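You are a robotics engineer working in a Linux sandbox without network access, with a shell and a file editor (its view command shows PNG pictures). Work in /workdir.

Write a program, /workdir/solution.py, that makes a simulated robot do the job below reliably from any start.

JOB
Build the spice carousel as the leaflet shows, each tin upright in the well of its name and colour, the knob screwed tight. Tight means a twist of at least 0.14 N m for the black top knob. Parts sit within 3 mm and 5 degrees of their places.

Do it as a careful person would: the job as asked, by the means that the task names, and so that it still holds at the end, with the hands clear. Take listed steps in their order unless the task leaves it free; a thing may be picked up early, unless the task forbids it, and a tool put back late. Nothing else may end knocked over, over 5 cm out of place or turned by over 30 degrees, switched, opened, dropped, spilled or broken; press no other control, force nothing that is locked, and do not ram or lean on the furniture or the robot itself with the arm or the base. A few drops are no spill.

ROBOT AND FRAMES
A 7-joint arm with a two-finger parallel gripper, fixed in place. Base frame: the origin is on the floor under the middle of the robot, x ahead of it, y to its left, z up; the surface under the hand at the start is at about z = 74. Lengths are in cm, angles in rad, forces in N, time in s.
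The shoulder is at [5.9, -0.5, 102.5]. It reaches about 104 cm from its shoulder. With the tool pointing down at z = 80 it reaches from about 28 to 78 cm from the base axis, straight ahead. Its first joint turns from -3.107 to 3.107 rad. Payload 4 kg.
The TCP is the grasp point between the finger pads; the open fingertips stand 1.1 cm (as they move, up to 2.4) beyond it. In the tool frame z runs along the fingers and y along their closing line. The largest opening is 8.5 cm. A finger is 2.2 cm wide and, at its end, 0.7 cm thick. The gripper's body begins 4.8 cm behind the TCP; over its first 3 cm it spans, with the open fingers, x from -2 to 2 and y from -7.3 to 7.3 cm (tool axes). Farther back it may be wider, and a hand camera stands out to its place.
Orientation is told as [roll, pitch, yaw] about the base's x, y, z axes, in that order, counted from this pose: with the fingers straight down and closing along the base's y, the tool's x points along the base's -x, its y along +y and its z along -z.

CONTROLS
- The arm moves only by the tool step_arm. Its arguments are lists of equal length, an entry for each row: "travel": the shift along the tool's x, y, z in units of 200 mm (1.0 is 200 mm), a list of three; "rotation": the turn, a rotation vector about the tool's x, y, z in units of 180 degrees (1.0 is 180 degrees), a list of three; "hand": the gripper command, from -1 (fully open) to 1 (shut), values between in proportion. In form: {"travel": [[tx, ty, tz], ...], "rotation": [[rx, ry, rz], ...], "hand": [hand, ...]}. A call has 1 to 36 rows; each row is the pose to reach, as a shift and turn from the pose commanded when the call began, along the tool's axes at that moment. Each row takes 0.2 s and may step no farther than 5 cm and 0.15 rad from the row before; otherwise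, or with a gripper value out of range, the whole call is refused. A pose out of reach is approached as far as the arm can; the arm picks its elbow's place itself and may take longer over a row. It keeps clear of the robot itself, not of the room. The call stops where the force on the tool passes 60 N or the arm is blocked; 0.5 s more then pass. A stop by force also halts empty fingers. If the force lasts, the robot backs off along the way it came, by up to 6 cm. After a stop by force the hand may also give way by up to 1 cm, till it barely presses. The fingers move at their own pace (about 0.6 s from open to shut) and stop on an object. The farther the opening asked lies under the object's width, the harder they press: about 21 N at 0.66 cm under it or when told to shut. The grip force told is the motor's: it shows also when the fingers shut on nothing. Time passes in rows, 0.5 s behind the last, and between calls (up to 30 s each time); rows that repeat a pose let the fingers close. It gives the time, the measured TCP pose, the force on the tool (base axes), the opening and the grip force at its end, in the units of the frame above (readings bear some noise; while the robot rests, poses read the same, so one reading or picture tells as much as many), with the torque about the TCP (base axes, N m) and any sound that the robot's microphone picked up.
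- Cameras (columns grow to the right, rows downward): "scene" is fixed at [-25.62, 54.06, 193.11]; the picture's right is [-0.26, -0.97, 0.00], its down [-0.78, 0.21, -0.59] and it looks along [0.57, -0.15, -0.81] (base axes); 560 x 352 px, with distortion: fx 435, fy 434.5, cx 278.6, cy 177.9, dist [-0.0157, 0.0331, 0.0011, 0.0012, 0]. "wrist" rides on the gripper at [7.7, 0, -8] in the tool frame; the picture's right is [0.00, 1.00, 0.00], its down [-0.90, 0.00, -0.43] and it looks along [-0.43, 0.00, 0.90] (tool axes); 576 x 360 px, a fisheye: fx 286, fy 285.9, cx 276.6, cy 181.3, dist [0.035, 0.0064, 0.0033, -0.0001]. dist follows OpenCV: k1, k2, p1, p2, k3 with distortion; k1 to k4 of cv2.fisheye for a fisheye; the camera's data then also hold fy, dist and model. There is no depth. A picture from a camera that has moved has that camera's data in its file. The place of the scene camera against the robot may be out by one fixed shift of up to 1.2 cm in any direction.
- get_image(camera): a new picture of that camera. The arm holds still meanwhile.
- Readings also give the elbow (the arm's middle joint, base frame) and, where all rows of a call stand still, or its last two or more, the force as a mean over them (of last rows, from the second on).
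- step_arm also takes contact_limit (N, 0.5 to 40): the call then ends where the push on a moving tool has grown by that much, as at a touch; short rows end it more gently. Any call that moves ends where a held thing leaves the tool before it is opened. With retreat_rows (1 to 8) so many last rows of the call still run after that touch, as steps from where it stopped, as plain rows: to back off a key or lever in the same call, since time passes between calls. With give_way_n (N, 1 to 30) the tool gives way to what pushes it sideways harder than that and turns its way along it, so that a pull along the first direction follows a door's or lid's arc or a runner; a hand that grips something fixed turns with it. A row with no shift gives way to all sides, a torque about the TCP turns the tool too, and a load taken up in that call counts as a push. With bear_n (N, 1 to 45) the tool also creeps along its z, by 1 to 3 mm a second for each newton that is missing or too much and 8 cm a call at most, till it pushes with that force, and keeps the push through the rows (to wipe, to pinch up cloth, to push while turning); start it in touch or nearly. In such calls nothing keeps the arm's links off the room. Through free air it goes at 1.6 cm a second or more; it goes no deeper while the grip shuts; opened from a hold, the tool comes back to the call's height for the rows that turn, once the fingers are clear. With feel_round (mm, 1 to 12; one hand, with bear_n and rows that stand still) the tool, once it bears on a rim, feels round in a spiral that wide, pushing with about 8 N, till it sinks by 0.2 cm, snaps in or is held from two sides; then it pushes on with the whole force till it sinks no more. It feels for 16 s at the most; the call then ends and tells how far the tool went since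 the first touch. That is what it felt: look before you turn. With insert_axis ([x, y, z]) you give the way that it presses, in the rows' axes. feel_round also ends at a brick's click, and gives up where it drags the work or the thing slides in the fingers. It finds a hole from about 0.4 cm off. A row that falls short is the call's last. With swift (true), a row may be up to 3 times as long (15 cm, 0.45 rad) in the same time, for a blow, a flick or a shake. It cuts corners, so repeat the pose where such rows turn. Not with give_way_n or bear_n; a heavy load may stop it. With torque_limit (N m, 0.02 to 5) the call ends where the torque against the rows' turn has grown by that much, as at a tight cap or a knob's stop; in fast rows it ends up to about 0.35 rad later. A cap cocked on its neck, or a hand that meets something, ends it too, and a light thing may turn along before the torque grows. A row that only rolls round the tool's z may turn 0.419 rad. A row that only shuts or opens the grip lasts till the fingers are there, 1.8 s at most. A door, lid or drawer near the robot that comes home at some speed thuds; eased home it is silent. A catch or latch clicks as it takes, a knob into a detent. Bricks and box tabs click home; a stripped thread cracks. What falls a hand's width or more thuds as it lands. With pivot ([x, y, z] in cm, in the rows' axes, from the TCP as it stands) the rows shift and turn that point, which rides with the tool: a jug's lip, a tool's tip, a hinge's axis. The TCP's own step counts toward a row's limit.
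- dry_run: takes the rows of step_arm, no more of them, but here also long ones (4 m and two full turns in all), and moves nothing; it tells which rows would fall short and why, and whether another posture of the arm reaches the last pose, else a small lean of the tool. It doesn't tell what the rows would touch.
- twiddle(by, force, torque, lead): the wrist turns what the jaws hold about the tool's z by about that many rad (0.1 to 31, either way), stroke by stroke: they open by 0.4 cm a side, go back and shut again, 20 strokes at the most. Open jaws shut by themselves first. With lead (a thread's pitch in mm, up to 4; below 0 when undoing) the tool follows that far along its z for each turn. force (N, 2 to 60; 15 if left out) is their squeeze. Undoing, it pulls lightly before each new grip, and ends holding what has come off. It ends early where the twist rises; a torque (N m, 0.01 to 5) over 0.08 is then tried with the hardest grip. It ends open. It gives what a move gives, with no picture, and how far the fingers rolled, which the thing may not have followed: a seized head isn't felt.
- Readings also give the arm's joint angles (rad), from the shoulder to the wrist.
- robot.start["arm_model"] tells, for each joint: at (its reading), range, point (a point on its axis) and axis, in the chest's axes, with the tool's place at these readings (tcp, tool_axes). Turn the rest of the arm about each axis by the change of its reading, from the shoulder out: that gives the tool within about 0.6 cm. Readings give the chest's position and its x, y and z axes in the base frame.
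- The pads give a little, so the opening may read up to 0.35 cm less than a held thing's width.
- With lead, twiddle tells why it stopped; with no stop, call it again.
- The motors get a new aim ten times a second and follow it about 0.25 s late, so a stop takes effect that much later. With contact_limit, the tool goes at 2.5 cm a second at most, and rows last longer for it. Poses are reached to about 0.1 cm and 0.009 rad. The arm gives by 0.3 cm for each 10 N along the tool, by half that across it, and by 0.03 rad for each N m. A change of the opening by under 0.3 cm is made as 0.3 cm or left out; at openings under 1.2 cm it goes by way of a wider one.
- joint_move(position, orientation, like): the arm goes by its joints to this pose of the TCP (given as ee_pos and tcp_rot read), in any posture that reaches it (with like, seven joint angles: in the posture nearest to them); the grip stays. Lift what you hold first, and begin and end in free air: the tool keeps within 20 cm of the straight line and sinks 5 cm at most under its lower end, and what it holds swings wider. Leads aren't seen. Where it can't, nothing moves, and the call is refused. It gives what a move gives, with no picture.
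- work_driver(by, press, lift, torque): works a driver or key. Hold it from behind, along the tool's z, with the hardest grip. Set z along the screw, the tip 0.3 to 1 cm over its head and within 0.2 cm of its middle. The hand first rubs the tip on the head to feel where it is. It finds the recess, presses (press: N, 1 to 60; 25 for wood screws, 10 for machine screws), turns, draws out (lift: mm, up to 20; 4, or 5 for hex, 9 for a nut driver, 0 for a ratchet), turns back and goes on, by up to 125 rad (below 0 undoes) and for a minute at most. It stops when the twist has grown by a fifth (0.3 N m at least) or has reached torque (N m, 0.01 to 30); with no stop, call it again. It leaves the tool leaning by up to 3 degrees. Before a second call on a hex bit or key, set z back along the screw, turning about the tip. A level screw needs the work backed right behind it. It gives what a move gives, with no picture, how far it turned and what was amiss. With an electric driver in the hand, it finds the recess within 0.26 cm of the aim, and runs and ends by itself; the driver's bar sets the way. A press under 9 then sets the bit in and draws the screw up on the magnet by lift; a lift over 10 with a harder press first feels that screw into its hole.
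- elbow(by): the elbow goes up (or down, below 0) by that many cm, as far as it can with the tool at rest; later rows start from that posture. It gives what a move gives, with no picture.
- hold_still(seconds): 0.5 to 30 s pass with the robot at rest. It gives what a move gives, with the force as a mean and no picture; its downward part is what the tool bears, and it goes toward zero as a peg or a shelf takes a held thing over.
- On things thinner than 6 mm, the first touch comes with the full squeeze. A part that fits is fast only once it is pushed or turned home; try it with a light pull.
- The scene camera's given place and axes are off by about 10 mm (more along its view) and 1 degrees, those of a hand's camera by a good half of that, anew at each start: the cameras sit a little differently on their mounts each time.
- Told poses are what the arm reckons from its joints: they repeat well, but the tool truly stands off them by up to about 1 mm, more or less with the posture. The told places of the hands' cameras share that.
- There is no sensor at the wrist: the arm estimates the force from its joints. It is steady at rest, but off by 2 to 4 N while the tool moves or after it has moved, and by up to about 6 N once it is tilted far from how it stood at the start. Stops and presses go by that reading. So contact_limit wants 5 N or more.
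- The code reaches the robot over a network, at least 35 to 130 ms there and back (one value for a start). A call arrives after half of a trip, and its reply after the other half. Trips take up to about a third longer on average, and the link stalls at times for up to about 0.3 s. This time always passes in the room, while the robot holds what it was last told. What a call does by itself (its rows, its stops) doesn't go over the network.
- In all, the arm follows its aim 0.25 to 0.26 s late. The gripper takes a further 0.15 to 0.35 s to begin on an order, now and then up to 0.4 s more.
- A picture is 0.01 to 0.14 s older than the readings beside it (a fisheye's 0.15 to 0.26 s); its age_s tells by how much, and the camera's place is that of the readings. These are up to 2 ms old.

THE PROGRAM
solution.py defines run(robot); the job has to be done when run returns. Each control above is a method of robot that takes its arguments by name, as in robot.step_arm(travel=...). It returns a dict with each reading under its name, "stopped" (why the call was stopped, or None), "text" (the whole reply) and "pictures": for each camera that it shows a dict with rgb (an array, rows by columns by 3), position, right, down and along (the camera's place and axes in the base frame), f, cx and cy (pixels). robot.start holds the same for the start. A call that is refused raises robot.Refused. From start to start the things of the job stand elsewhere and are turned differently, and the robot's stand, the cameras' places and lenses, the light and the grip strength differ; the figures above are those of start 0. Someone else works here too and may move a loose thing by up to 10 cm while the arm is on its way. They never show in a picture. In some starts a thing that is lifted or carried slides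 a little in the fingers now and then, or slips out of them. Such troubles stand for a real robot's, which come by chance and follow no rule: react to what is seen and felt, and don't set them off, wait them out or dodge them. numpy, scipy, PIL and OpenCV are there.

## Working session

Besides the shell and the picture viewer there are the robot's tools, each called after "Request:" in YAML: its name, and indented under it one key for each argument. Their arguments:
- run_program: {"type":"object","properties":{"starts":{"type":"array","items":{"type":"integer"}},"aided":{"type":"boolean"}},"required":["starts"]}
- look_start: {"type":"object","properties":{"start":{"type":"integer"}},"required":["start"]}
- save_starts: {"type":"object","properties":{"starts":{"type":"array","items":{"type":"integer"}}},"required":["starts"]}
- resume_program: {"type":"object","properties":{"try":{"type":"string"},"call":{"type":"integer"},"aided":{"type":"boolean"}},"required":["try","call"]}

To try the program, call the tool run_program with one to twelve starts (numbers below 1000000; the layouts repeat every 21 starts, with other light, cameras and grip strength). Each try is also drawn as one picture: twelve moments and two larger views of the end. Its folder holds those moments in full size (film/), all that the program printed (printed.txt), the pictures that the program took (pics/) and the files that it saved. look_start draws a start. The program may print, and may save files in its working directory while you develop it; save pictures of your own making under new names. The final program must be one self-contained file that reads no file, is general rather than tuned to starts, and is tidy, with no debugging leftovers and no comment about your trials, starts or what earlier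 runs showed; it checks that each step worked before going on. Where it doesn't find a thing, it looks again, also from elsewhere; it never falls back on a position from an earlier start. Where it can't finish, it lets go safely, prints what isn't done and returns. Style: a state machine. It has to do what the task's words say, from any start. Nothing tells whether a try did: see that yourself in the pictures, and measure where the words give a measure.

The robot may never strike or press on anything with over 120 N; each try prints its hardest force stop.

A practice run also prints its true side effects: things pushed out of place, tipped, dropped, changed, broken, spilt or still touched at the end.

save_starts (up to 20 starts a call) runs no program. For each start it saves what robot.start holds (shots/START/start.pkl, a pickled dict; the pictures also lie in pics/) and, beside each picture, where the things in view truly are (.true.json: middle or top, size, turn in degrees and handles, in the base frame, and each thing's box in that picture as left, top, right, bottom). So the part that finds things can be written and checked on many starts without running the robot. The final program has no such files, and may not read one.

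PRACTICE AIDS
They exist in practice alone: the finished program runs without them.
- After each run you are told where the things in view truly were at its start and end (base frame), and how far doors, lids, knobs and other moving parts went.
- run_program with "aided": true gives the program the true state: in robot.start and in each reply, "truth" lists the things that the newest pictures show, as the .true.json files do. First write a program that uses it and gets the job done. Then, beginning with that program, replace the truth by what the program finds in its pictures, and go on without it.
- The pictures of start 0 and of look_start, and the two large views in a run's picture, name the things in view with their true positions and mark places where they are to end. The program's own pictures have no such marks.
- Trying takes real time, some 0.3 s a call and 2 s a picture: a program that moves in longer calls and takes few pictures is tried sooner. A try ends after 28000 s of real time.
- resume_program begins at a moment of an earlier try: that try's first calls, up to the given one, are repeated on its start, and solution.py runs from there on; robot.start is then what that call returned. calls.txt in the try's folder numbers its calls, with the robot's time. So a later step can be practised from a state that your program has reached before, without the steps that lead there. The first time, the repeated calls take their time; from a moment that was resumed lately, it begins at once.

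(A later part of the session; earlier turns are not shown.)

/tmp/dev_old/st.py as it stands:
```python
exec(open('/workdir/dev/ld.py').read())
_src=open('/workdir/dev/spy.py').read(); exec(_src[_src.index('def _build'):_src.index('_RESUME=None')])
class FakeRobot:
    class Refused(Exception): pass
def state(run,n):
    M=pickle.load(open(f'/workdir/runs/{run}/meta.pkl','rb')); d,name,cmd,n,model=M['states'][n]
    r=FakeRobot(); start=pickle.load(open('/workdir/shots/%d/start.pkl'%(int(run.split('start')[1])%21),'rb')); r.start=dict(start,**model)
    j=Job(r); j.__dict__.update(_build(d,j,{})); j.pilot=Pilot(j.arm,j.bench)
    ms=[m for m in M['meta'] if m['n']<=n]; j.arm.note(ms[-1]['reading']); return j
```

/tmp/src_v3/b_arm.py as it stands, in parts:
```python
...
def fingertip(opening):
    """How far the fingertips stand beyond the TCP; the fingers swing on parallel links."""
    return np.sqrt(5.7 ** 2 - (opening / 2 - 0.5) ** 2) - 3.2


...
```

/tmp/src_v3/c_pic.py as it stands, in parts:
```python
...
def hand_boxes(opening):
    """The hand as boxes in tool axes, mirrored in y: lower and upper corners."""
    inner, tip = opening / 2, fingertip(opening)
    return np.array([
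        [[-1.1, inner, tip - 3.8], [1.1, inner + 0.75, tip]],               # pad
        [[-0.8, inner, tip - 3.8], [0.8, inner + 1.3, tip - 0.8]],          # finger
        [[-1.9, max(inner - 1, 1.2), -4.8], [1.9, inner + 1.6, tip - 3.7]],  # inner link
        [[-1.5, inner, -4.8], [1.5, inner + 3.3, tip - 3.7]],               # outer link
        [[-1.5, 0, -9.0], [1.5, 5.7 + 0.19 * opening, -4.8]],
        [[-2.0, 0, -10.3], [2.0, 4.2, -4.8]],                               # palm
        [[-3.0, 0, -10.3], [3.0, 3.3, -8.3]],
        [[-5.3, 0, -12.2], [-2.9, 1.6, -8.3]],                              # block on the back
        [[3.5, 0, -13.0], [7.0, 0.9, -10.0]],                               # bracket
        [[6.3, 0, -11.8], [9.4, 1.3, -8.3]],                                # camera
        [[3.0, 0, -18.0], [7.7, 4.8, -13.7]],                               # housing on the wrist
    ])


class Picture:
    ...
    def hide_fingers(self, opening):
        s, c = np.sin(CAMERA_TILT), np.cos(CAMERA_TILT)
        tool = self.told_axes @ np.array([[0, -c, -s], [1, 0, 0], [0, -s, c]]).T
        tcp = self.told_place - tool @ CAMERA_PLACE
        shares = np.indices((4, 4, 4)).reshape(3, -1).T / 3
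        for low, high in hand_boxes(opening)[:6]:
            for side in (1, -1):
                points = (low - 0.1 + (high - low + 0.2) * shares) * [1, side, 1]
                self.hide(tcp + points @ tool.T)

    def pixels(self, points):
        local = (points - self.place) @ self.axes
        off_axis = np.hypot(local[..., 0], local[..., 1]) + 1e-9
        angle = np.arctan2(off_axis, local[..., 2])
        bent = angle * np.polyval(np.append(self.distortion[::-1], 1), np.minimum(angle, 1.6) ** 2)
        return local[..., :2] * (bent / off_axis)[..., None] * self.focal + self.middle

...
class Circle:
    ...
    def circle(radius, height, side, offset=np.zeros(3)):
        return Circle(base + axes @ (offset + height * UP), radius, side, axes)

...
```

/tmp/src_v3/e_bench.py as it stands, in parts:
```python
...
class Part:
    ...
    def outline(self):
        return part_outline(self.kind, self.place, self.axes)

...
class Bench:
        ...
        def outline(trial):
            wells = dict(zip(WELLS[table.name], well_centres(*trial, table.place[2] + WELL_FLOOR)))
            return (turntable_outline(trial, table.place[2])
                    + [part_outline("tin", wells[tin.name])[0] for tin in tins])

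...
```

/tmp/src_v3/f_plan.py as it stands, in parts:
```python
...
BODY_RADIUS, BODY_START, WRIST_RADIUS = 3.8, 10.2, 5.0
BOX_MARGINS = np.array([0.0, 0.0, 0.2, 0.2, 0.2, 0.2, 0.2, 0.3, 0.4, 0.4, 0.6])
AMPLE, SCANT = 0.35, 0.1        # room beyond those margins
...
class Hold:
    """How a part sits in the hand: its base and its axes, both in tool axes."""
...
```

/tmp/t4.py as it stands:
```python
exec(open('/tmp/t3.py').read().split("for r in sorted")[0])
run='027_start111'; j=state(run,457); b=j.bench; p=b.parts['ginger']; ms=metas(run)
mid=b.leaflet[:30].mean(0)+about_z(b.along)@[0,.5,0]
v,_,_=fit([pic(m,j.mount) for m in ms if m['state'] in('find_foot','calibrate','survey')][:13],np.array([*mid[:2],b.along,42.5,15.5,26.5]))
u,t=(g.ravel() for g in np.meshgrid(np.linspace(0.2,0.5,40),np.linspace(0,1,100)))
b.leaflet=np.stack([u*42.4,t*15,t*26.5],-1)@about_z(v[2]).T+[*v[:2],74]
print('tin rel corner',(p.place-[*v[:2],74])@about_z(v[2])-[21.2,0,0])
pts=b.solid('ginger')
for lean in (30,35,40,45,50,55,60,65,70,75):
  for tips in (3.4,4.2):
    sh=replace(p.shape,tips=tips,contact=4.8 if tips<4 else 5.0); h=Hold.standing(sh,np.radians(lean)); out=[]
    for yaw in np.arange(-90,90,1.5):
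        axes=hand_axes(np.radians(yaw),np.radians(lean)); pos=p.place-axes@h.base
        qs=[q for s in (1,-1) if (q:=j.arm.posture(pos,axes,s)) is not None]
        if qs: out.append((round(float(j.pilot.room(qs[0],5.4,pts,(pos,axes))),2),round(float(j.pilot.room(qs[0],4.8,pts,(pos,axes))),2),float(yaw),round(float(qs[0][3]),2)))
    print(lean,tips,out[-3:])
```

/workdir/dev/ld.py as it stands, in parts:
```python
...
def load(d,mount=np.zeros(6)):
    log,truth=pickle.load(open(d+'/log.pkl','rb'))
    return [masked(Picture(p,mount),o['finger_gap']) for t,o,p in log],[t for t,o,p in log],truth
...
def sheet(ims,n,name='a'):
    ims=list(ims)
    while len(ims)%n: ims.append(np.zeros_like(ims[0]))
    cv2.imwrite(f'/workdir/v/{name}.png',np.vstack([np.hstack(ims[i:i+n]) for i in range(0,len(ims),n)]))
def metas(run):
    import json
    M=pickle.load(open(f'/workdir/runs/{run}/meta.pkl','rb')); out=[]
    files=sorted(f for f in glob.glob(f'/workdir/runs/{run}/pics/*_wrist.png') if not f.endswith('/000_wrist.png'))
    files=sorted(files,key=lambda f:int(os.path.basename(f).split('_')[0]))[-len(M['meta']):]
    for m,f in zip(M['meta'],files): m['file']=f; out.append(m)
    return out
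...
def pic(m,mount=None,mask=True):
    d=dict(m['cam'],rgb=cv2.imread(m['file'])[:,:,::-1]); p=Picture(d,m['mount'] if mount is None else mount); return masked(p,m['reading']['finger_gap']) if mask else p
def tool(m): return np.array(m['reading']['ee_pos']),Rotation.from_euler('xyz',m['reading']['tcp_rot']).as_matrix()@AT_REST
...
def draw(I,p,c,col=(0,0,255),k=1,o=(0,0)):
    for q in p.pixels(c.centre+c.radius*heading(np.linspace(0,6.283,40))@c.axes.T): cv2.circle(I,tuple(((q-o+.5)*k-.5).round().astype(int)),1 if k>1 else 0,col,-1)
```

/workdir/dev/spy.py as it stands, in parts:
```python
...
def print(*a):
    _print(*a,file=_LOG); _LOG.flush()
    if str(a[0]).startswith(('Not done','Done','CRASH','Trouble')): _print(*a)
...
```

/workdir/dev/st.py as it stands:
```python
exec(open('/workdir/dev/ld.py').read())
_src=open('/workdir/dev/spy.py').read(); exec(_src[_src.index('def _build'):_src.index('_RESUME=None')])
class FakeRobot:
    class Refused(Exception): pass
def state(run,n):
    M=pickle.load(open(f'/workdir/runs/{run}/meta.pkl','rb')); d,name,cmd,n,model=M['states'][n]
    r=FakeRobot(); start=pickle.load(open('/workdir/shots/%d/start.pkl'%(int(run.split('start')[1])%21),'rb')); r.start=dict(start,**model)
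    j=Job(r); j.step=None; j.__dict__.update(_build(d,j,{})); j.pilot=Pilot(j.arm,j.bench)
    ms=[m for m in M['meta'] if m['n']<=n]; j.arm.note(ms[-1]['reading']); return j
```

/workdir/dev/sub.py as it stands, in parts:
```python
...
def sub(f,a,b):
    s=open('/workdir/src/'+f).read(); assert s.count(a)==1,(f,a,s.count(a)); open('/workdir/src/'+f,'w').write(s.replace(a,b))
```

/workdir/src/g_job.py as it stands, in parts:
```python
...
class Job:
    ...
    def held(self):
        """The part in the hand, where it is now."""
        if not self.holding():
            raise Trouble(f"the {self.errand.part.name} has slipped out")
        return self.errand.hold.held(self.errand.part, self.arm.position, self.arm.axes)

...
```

```bash
cd /workdir; cat > /tmp/t5.py <<'E'
exec(open('/workdir/dev/st.py').read())
ms=metas('027_start111'); ims=[]
for want in (8.5,4.8):
    m=min((m for m in ms if m['state'] in('survey','confirm') and m['n']>40),key=lambda m:abs(m['reading']['finger_gap']-want)); p=pic(m); pos,ax=tool(m); g=m['reading']['finger_gap']; print(g)
    k=2.4; I=cv2.resize(np.clip(cv2.imread(m['file']).astype(float)**.6*10,0,255).astype(np.uint8),None,fx=k,fy=k,interpolation=cv2.INTER_CUBIC)
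    inner,tip=g/2,fingertip(g); phi=np.arcsin((inner-.5)/5.7); psi=np.radians(56.1)+phi
    def line(a,b,col):
        for q in p.pixels(pos+np.linspace(a,b,25)@ax.T): cv2.circle(I,tuple(((q+.5)*k-.5).round().astype(int)),1,col,-1)
    O=[(inner,tip),(inner+.75,tip),(inner+1.3,tip-3.6),(inner+3.1,tip-4.7),(inner+3.1,tip-5.2),(3.6+3.18*np.sin(psi),-8.3+3.18*np.cos(psi))]
    for a,b in zip(O,O[1:]): line([1.1,*a],[1.1,*b],(0,255,0))
    for lo,hi in hand_boxes(g)[1:5]:
        C=[(lo[1],hi[2]),(hi[1],hi[2]),(hi[1],lo[2])]
        for a,b in zip(C,C[1:]): line([hi[0],-a[0],a[1]],[hi[0],-b[0],b[1]],(0,0,255))
    ims.append(I[480:])
sheet(ims,1)
E
python3 /tmp/t5.py
```

```text
6.25
4.8
```

View /workdir/v/a.png

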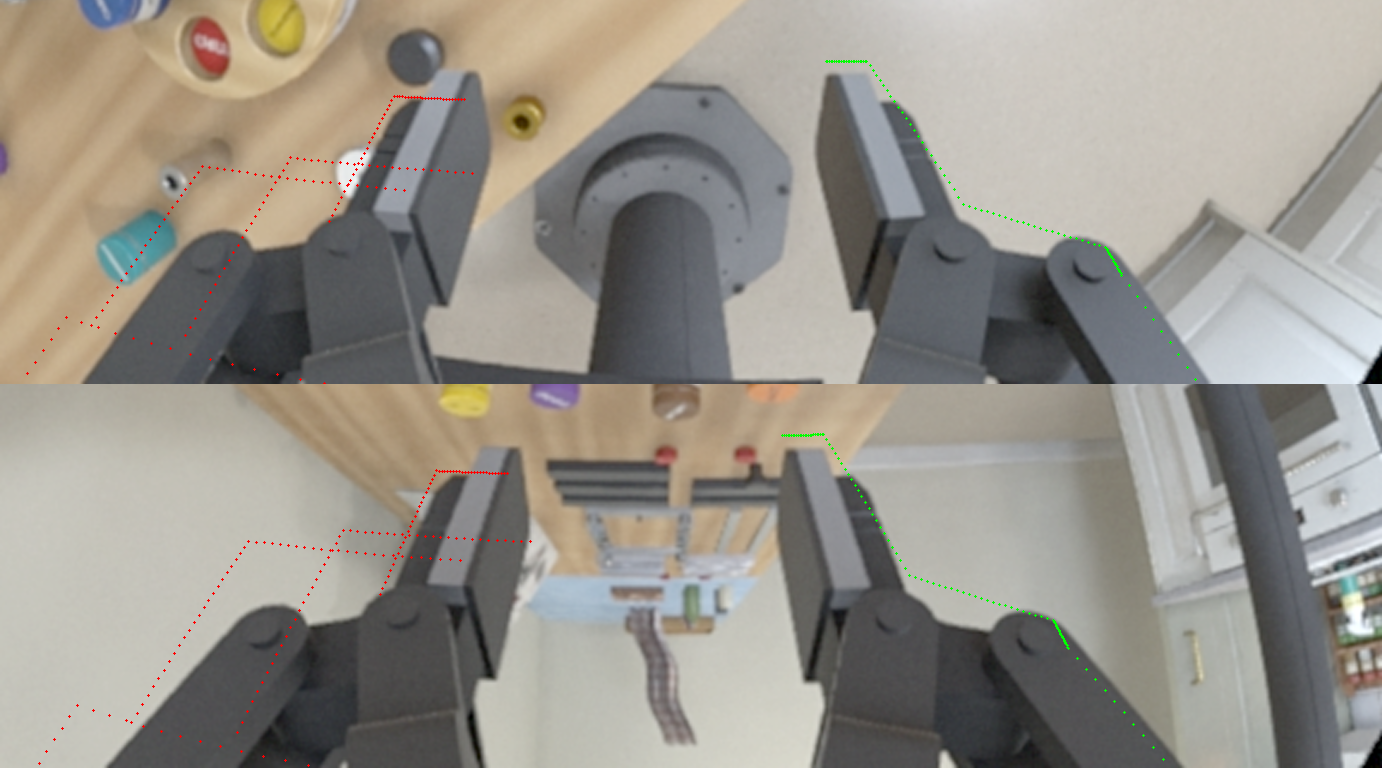

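```bash
cd /workdir; python3 - <<'E'
exec(open('/workdir/dev/sub.py').read())
sub('c_pic.py','''    inner, tip = opening / 2, fingertip(opening)
    return np.array([
        [[-1.1, inner, tip - 3.8], [1.1, inner + 0.75, tip]],               # pad
        [[-0.8, inner, tip - 3.8], [0.8, inner + 1.3, tip - 0.8]],          # finger
        [[-1.9, max(inner - 1, 1.2), -4.8], [1.9, inner + 1.6, tip - 3.7]],  # inner link
        [[-1.5, inner, -4.8], [1.5, inner + 3.3, tip - 3.7]],               # outer link
        [[-1.5, 0, -9.0], [1.5, 5.7 + 0.19 * opening, -4.8]],
        [[-2.0, 0, -10.3], [2.0, 4.2, -4.8]],                               # palm
''','''    inner, tip = opening / 2, fingertip(opening)
    return np.array([
        [[-1.1, inner, tip - 3.8], [1.1, inner + 0.75, tip]],               # pad
        [[-0.8, inner, tip - 3.8], [0.8, inner + 1.3, tip - 0.8]],          # finger
        [[-1.9, max(inner - 1, 1.2), -4.8], [1.9, inner + 1.5, tip - 3.8]],  # inner link
        [[-1.4, inner, -6.0], [1.4, inner + 3.4, tip - 4.5]],               # outer link, in steps
        [[-1.4, inner, -6.0], [1.4, 4.8 + 0.6 * inner, -4.2]],
        [[-1.4, 0, -9.0], [1.4, 6.2 + 0.22 * inner, -5.8]],
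        [[-2.0, 0, -10.3], [2.0, 4.2, -4.8]],                               # palm
''')
sub('c_pic.py','hand_boxes(opening)[:6]','hand_boxes(opening)[:7]')
sub('f_plan.py','BOX_MARGINS = np.array([0.0, 0.0, 0.2, 0.2, 0.2, 0.2, 0.2, 0.3, 0.4, 0.4, 0.6])','BOX_MARGINS = np.array([0.0, 0.0, 0.2, 0.2, 0.2, 0.2, 0.2, 0.2, 0.3, 0.4, 0.4, 0.6])')
E
python3 /tmp/t4.py
```

```text
tin rel corner [5.4  7.04 0.  ]
30 3.4 []
30 4.2 []
35 3.4 [(-0.2, -0.2, 12.0, 0.32), (-0.2, -0.2, 13.5, 0.31), (-0.2, -0.2, 15.0, 0.3)]
35 4.2 [(-0.2, -0.2, 15.0, 0.33), (-0.2, -0.2, 16.5, 0.32), (-0.2, -0.2, 18.0, 0.3)]
40 3.4 [(-0.2, -0.2, 31.5, 0.39), (-0.2, -0.2, 33.0, 0.35), (-0.2, -0.2, 34.5, 0.3)]
40 4.2 [(-0.2, -0.2, 31.5, 0.41), (-0.2, -0.2, 33.0, 0.37), (-0.2, -0.2, 34.5, 0.32)]
45 3.4 [(-0.2, -0.2, 37.5, 0.46), (-0.2, -0.2, 39.0, 0.42), (-0.2, -0.2, 40.5, 0.36)]
45 4.2 [(-0.2, -0.2, 37.5, 0.43), (-0.2, -0.2, 39.0, 0.38), (-0.2, -0.2, 40.5, 0.32)]
50 3.4 [(-0.2, -0.2, 42.0, 0.49), (-0.2, -0.2, 43.5, 0.44), (-0.2, -0.2, 45.0, 0.37)]
50 4.2 [(-0.2, -0.2, 42.0, 0.47), (-0.2, -0.2, 43.5, 0.41), (-0.12, -0.2, 45.0, 0.35)]
55 3.4 [(-0.09, -0.2, 45.0, 0.51), (0.03, -0.09, 46.5, 0.45), (0.15, 0.04, 48.0, 0.37)]
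55 4.2 [(0.11, -0.01, 45.0, 0.5), (0.24, 0.13, 46.5, 0.43), (0.37, 0.25, 48.0, 0.36)]
60 3.4 [(0.14, 0.02, 46.5, 0.53), (0.27, 0.15, 48.0, 0.47), (0.4, 0.28, 49.5, 0.39)]
60 4.2 [(0.43, 0.31, 46.5, 0.53), (0.55, 0.44, 48.0, 0.47), (0.68, 0.56, 49.5, 0.39)]
65 3.4 [(0.11, -0.01, 48.0, 0.52), (0.25, 0.13, 49.5, 0.45), (0.37, 0.27, 51.0, 0.36)]
65 4.2 [(0.5, 0.38, 48.0, 0.53), (0.63, 0.52, 49.5, 0.46), (0.77, 0.66, 51.0, 0.38)]
70 3.4 [(-0.16, -0.2, 48.0, 0.53), (-0.02, -0.13, 49.5, 0.46), (0.1, 0.04, 51.0, 0.37)]
70 4.2 [(0.51, 0.41, 49.5, 0.49), (0.64, 0.53, 51.0, 0.41), (0.77, 0.68, 52.5, 0.3)]
75 3.4 [(-0.2, -0.2, 48.0, 0.51), (-0.2, -0.2, 49.5, 0.44), (-0.2, -0.11, 51.0, 0.34)]
75 4.2 [(0.23, 0.13, 48.0, 0.56), (0.35, 0.24, 49.5, 0.49), (0.48, 0.38, 51.0, 0.4)]
```

```bash
cd /workdir; awk '/== screw_knob/,0' runs/027_start105/log.txt | cut -c1-330 | grep -v "picture$" | head -32; for s in 109 113 115; do echo $s; awk '/== screw_knob/,/== confirm/' runs/027_start$s/log.txt | cut -c1-360; done
```

```text
== screw_knob after #580 ('knob', 0, '') 1000s
   #581 step_arm {'contact_limit': 6} t915 [58.05 33.9  98.36] F [-0.5  2.2  1.1] gap 3.33 stopped in row 9: TOUCH
   #582 step_arm {'bear_n': 8, 'feel_round': 5} t932 [58.02 33.88 98.33] F [-1.2  3.1 10.8] gap 3.33 mean force: [-0.02, 3.38, 8.27] | the tool went since the first touch: [-0.03, -0.02, -0.04]
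   #583 step_arm {'torque_limit': 0.6} t935 [58.05 34.02 98.28] F [2.  4.8 9.3] gap 3.33 
   #584 step_arm {'contact_limit': 8} t938 [58.06 34.02 98.28] F [ 0.9  4.3 -3. ] gap 3.33 
  caught None 0.66
Trouble in screw_knob: the knob did not catch the thread.
== recover after #585 ('knob', 0, '') 1068s
== carry after #586 ('knob', 0, '') 1071s
   #587 joint_move  t943 [58.07 33.92 98.35] F [  1.7   4.1 -16.9] gap 3.33 
  hold knob [-0.01  0.06 -0.  ] 52 83
  carousel [-0.01  0.    0.01] 94 175
   #590 step_arm  t946 [58.03 33.9  98.35] F [-2.3  2.8 -5.6] gap 3.33 stops so far: 1 | stopped in row 2: the arm was blocked; the commanded pose is now the measured one
== screw_knob after #590 ('knob', 0, '') 1080s
   #591 step_arm {'contact_limit': 6} t947 [58.02 33.9  98.35] F [ 0.1  3.4 -0.8] gap 3.33 stops so far: 1 | stopped in row 4: TOUCH
   #592 step_arm {'bear_n': 8, 'feel_round': 5} t955 [57.97 33.91 98.32] F [ 1.4 -0.7  0. ] gap 3.33 mean force: [0.69, 2.26, 6.79] | the tool went since the first touch: [-0.04, 0.0, -0.02] | stops so far: 1 | stopped in row 3: it sank and bears again, or is held from two sides; the commanded pose is now the measured one
   #593 step_arm {'torque_limit': 0.6} t959 [57.98 34.02 98.3 ] F [ 2.4  0.8 -2.8] gap 3.33 stops so far: 1
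   #594 step_arm {'contact_limit': 8} t961 [57.98 34.02 98.3 ] F [ 2.3  2.2 -1.6] gap 3.33 stops so far: 1 | stopped in row 7: TOUCH
  caught stopped in row 7: the force on the tool changed by as much as was asked; the commanded pose now lies on the row's line, as far along as the tool got 0.68
== tighten after #595 ('knob', 0, '') 1119s
   #596 twiddle {'by': 25, 'force': 20, 'torque': 0.3, 'lead': 1.5} t1023 [58.01 33.85 98.1 ] F [-1.   2.7  0.8] gap 5.05 mean force: [-1.03, 2.74, 0.84] | stops so far: 1 | fingers rolled: 13.963 | strokes: 5
   #597 twiddle {'by': 25, 'force': 20, 'torque': 0.3, 'lead': 1.5} t1084 [57.95 33.9  97.93] F [-0.4  2.5 -1.4] gap 5.05 mean force: [0.02, 2.77, -1.42] | stops so far: 1 | fingers rolled: 12.566 | strokes: 5
   #598 twiddle {'by': 25, 'force': 20, 'torque': 0.3, 'lead': 1.5} t1147 [58.04 33.94 97.86] F [-0.9  1.2 -0.8] gap 4.95 mean force: [-0.86, 1.26, -0.76] | stops so far: 1 | fingers rolled: 9.652 | strokes: 6 | stopped: the twist at the wrist rose to the torque asked for
   #599 twiddle {'by': 25, 'force': 20, 'torque': 0.3, 'lead': 1.5} t1159 [58.05 33.94 97.88] F [-0.6  1.6 -1.4] gap 5.05 mean force: [-0.65, 1.67, -1.41] | stops so far: 1 | fingers rolled: 0.017 | strokes: 2 | stopped: the twist at the wrist rose to the torque asked for
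  knob left 0.26
== confirm after #601 ('knob', 0, '') 1395s
  sight knob [-0.03 -0.08 -0.  ] 49 83
  carousel [-0.11 -0.02 -0.01] 141 210
  off [-0.03 -0.08  0.  ] [-0.03  0.04  0.  ]
== inspect after #603 ('knob', 0, '') 1397s
   #604 joint_move  t1165 [ 60.33  27.86 109.9 ] F [-2.1  2.5 -1.2] gap 4.75 stops so far: 1
   #607 joint_move  t1167 [ 51.56  32.49 109.92] F [-0.3  1.9 -1. ] gap 4.75 stops so far: 1
109
== screw_knob after #529 ('knob', 0, '') 853s
   #530 step_arm {'contact_limit': 6} t816 [58.13 33.23 98.38] F [0.  0.8 1.5] gap 3.36 stopped in row 9: TOUCH
   #531 step_arm {'bear_n': 8, 'feel_round': 5} t833 [58.1  33.21 98.38] F [ 7.9 -3.3  7.9] gap 3.36 mean force: [1.24, -0.26, 7.89] | the tool went since the first touch: [-0.03, -0.01, 0.0]
   #532 step_arm {'torque_limit': 0.6} t837 [58.03 33.41 98.39] F [9.7 0.5 5.4] gap 3.36 
   #533 step_arm {'contact_limit': 8} t839 [58.09 33.46 98.37] F [2.4 1.  0.4] gap 3.36 stopped in row 8: TOUCH
  caught stopped in row 8: the force on the tool changed by as much as was asked; the commanded pose now lies on the row's line, as far along as the tool got 0.74
== tighten after #534 ('knob', 0, '') 920s
   #535 twiddle {'by': 25, 'force': 20, 'torque': 0.3, 'lead': 1.5} t903 [58.23 33.41 98.12] F [0.1 0.3 0.2] gap 4.99 mean force: [-0.24, 0.08, 0.29] | fingers rolled: 13.963 | strokes: 5
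   #536 twiddle {'by': 25, 'force': 20, 'torque': 0.3, 'lead': 1.5} t965 [58.24 33.38 98.02] F [-0.8 -1.1 -0.3] gap 4.92 mean force: [-0.87, -1.43, 0.15] | fingers rolled: 12.566 | strokes: 5
   #537 twiddle {'by': 25, 'force': 20, 'torque': 0.3, 'lead': 1.5} t1029 [58.21 33.37 97.83] F [-0.5 -0.1  0.5] gap 4.92 mean force: [-0.62, -0.09, 0.52] | fingers rolled: 9.652 | strokes: 6 | stopped: the twist at the wrist rose to the torque asked for
   #538 twiddle {'by': 25, 'force': 20, 'torque': 0.3, 'lead': 1.5} t1041 [58.18 33.41 97.85] F [0.5 0.1 0.5] gap 4.92 mean force: [0.58, 0.02, 0.56] | fingers rolled: 0.017 | strokes: 2 | stopped: the twist at the wrist rose to the torque asked for
  knob left 0.22
== confirm after #540 ('knob', 0, '') 1212s
113
== screw_knob after #501 ('knob', 0, '') 865s
   #502 step_arm {'contact_limit': 6} t825 [51.92 35.01 98.36] F [-1.8  1.2  1.2] gap 3.39 stopped in row 9: TOUCH
   #503 step_arm {'bear_n': 8, 'feel_round': 5} t843 [51.91 35.   98.35] F [-3.8 -0.2  8.3] gap 3.39 mean force: [-2.42, 1.37, 7.91] | the tool went since the first touch: [-0.02, -0.01, -0.01]
   #504 step_arm {'torque_limit': 0.6} t846 [51.93 35.13 98.34] F [0.7 5.3 8.3] gap 3.39 
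   #505 step_arm {'contact_limit': 8} t848 [51.93 35.13 98.34] F [-0.7  4.6  1.6] gap 3.39 stopped in row 7: TOUCH
  caught stopped in row 7: the force on the tool changed by as much as was asked; the commanded pose now lies on the row's line, as far along as the tool got 0.74
== tighten after #506 ('knob', 0, '') 926s
   #507 twiddle {'by': 25, 'force': 20, 'torque': 0.3, 'lead': 1.5} t911 [52.02 35.07 98.18] F [-2.6  1.3  1.5] gap 5.04 mean force: [-2.45, 1.18, 1.23] | fingers rolled: 14.137 | strokes: 6
   #508 twiddle {'by': 25, 'force': 20, 'torque': 0.3, 'lead': 1.5} t971 [51.94 35.01 98.03] F [-2.3  0.1  1. ] gap 5.04 mean force: [-2.5, 0.06, 1.08] | fingers rolled: 12.566 | strokes: 5
   #509 twiddle {'by': 25, 'force': 20, 'torque': 0.3, 'lead': 1.5} t1037 [52.03 35.07 98.02] F [-3.3 -0.6 -0.8] gap 5.04 mean force: [-3.25, -0.64, -0.76] | fingers rolled: 9.425 | strokes: 6 | stopped: the twist at the wrist rose to the torque asked for
   #510 twiddle {'by': 25, 'force': 20, 'torque': 0.3, 'lead': 1.5} t1049 [52.04 35.07 98.06] F [-2.3  0.5 -1.3] gap 5.01 mean force: [-2.24, 0.41, -1.46] | fingers rolled: 0.0 | strokes: 2 | stopped: the twist at the wrist rose to the torque asked for
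  knob left 0.46
== confirm after #512 ('knob', 0, '') 1210s
115
== screw_knob after #483 ('knob', 0, '') 868s
   #484 step_arm {'contact_limit': 6} t813 [55.76 31.66 98.35] F [-1.1 -1.6  1.5] gap 3.33 stopped in row 8: TOUCH
   #485 step_arm {'bear_n': 8, 'feel_round': 5} t830 [55.61 31.46 98.35] F [8.8 9.6 6.5] gap 3.33 mean force: [0.48, 0.63, 8.01] | the tool went since the first touch: [-0.16, -0.21, 0.01]
   #486 step_arm {'torque_limit': 0.6} t833 [55.6  31.45 98.35] F [7.7 9.3 7.2] gap 3.33 
   #487 step_arm {'contact_limit': 8} t836 [55.65 31.63 98.31] F [ 4.9  4.8 -3. ] gap 3.33 stopped in row 7: TOUCH
  caught stopped in row 7: the force on the tool changed by as much as was asked; the commanded pose now lies on the row's line, as far along as the tool got 0.71
== tighten after #488 ('knob', 0, '') 934s
   #489 twiddle {'by': 25, 'force': 20, 'torque': 0.3, 'lead': 1.5} t900 [55.78 31.64 97.88] F [ 1.5 -0.2  0. ] gap 5.04 mean force: [1.38, -0.1, -0.08] | fingers rolled: 14.137 | strokes: 6
   #490 twiddle {'by': 25, 'force': 20, 'torque': 0.3, 'lead': 1.5} t960 [55.78 31.66 97.65] F [ 0.5 -0.1  0.8] gap 5.04 mean force: [0.44, 0.0, 0.85] | fingers rolled: 12.566 | strokes: 5
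   #491 twiddle {'by': 25, 'force': 20, 'torque': 0.3, 'lead': 1.5} t1024 [55.75 31.68 97.39] F [ 0.9  0.  -1.7] gap 4.96 mean force: [0.79, 0.0, -1.68] | fingers rolled: 9.46 | strokes: 6 | stopped: the twist at the wrist rose to the torque asked for
   #492 twiddle {'by': 25, 'force': 20, 'torque': 0.3, 'lead': 1.5} t1036 [55.73 31.67 97.37] F [1.6 0.3 1.4] gap 5.09 mean force: [1.63, 0.32, 1.24] | fingers rolled: 0.017 | strokes: 2 | stopped: the twist at the wrist rose to the torque asked for
  knob left -0.23
== confirm after #494 ('knob', 0, '') 1221s
```

```bash
cd /workdir; cat > dev/moves.py <<'E'
"""moves.py RUN name: when the thing's true pose changed"""
import pickle,sys,numpy as np
M=pickle.load(open(f'/workdir/runs/{sys.argv[1]}/meta.pkl','rb')); last=None
for n,T in M['truths']:
    for t in T:
        if sys.argv[2] in t['name']:
            v=np.array([*t['centre'],t['yaw']/10,t['tilt']/10])
            if last is None or abs(v-last).max()>float((sys.argv[3:] or [.15])[0]):
                k=max(k for k in M['states'] if k<n); print(n,M['states'][k][1],t['centre'],t['yaw'],t['tilt']); last=v
E
python3 dev/moves.py 027_start109 foot; python3 dev/moves.py 027_start116 foot;  python3 dev/moves.py 027_start105 foot; python3 dev/moves.py 027_start107 mustard 1;  python3 dev/moves.py 027_start107 ginger 1; python3 dev/moves.py 027_start106 garlic 1
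```

```text
1 find_foot [58.2, 33.3, 84.3] 48.0 0
537 tighten [58.2, 33.4, 84.3] 44.0 0
538 tighten [58.1, 33.4, 84.3] 39.0 0
1 find_foot [56.2, 34.1, 84.3] -48.0 0
291 thread [56.1, 33.9, 84.3] -47.0 0
502 screw_knob [55.9, 34.0, 84.4] -47.0 1
1 find_foot [58.1, 34.0, 84.3] 145.0 0
1 find_foot [20.1, 60.5, 76.7] 104.0 0
321 grasp [20.0, 60.5, 84.8] 105.0 0
322 carry [24.5, 63.6, 76.0] -170.0 90
374 grasp [24.6, 63.6, 84.0] -169.0 90
375 carry [28.7, 59.6, 76.0] 126.0 90
427 grasp [28.9, 59.3, 84.1] 127.0 90
428 carry [26.7, 53.7, 99.1] 127.0 90
429 carry [62.2, 55.8, 94.2] 113.0 27
430 carry [55.3, 61.2, 97.3] 139.0 14
431 carry [30.5, 57.7, 98.8] 176.0 1
432 carry [30.4, 57.7, 84.9] 176.0 1
435 set_down [30.4, 57.8, 76.8] 176.0 1
449 grasp [30.4, 57.8, 84.7] 176.0 0
450 carry [48.8, 37.8, 98.3] 146.0 0
454 seat_tin [48.8, 37.7, 93.0] 146.0 0
455 seat_tin [48.8, 37.7, 91.1] 146.0 0
1 find_foot [73.3, -3.0, 76.7] -121.0 0
536 grasp [73.3, -3.1, 84.6] -121.0 0
537 carry [63.9, 24.7, 76.7] -69.0 0
594 grasp [63.9, 24.5, 84.7] -69.0 0
595 carry [64.0, 24.4, 90.8] -69.0 0
596 carry [57.1, 32.5, 98.3] 21.0 0
600 seat_tin [57.0, 32.4, 93.0] 21.0 0
601 seat_tin [57.1, 32.4, 91.3] 21.0 0
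1 find_foot [11.9, -62.4, 76.7] -164.0 0
414 grasp [11.8, -62.3, 84.7] -169.0 0
415 carry [48.0, -24.8, 98.2] -124.0 0
419 seat_tin [48.0, -24.7, 92.9] -124.0 0
420 seat_tin [48.0, -24.7, 91.2] -124.0 0
```

```bash
cd /workdir; for r in runs/027*; do echo -n "$r "; awk '/== carry.*sleeve/,/== confirm/' $r/log.txt | grep "hold\|seated" | tr '\n' ' ' | cut -c1-150; echo; done; cat > /tmp/t6.py <<'E'
exec(open('/workdir/dev/st.py').read())
ims=[]
for run in ('027_start112','027_start113','027_start108','027_start115','027_start105','027_start106'):
    m=[m for m in metas(run) if m['state']=='carry' and m['part']=='sleeve'][-1]; p=pic(m,mask=False); pos,ax=tool(m)
    part=Hold(*m['hold']).held(Part('sleeve'),pos,ax); c=p.pixels(part.middle).astype(int); o=c-[50,50]; k=4
    I=cv2.resize(cv2.imread(m['file'])[o[1]:o[1]+100,o[0]:o[0]+100],None,fx=k,fy=k,interpolation=cv2.INTER_CUBIC)
    for ci in part.outline(): draw(I,p,ci,k=k,o=o)
    ims.append(I)
sheet(ims,3)
E
python3 /tmp/t6.py
```

```text
runs/027_start105   hold sleeve [ 0.02 -0.16  0.  ] 41 72   seated 0.01 

runs/027_start106   hold sleeve [ 0.02 -0.   -0.  ] 55 71   seated 0.0 

runs/027_start107   hold sleeve [ 0.04  0.   -0.  ] 43 73   seated 0.01 

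runs/027_start108   hold sleeve [-0.02 -0.43  0.  ] 24 72   seated -0.44 

runs/027_start109   hold sleeve [ 0.   -0.07 -0.  ] 55 73   seated -0.01 

runs/027_start110 
runs/027_start111   hold sleeve [ 0.08 -0.09 -0.  ] 39 72   seated -0.01 

runs/027_start112   hold sleeve [ 0.02  1.02 -0.  ] 31 72   seated 0.96 

runs/027_start113   hold sleeve [ 0.02  0.97 -0.  ] 39 72   seated 0.96 

runs/027_start114   hold sleeve [ 0.07 -0.02 -0.  ] 38 72   seated -0.03 

runs/027_start115   hold sleeve [ 0.03 -0.11 -0.  ] 22 72   seated -0.0 

runs/027_start116   hold sleeve [ 0.05 -0.16 -0.  ] 35 72   seated 0.01 
```

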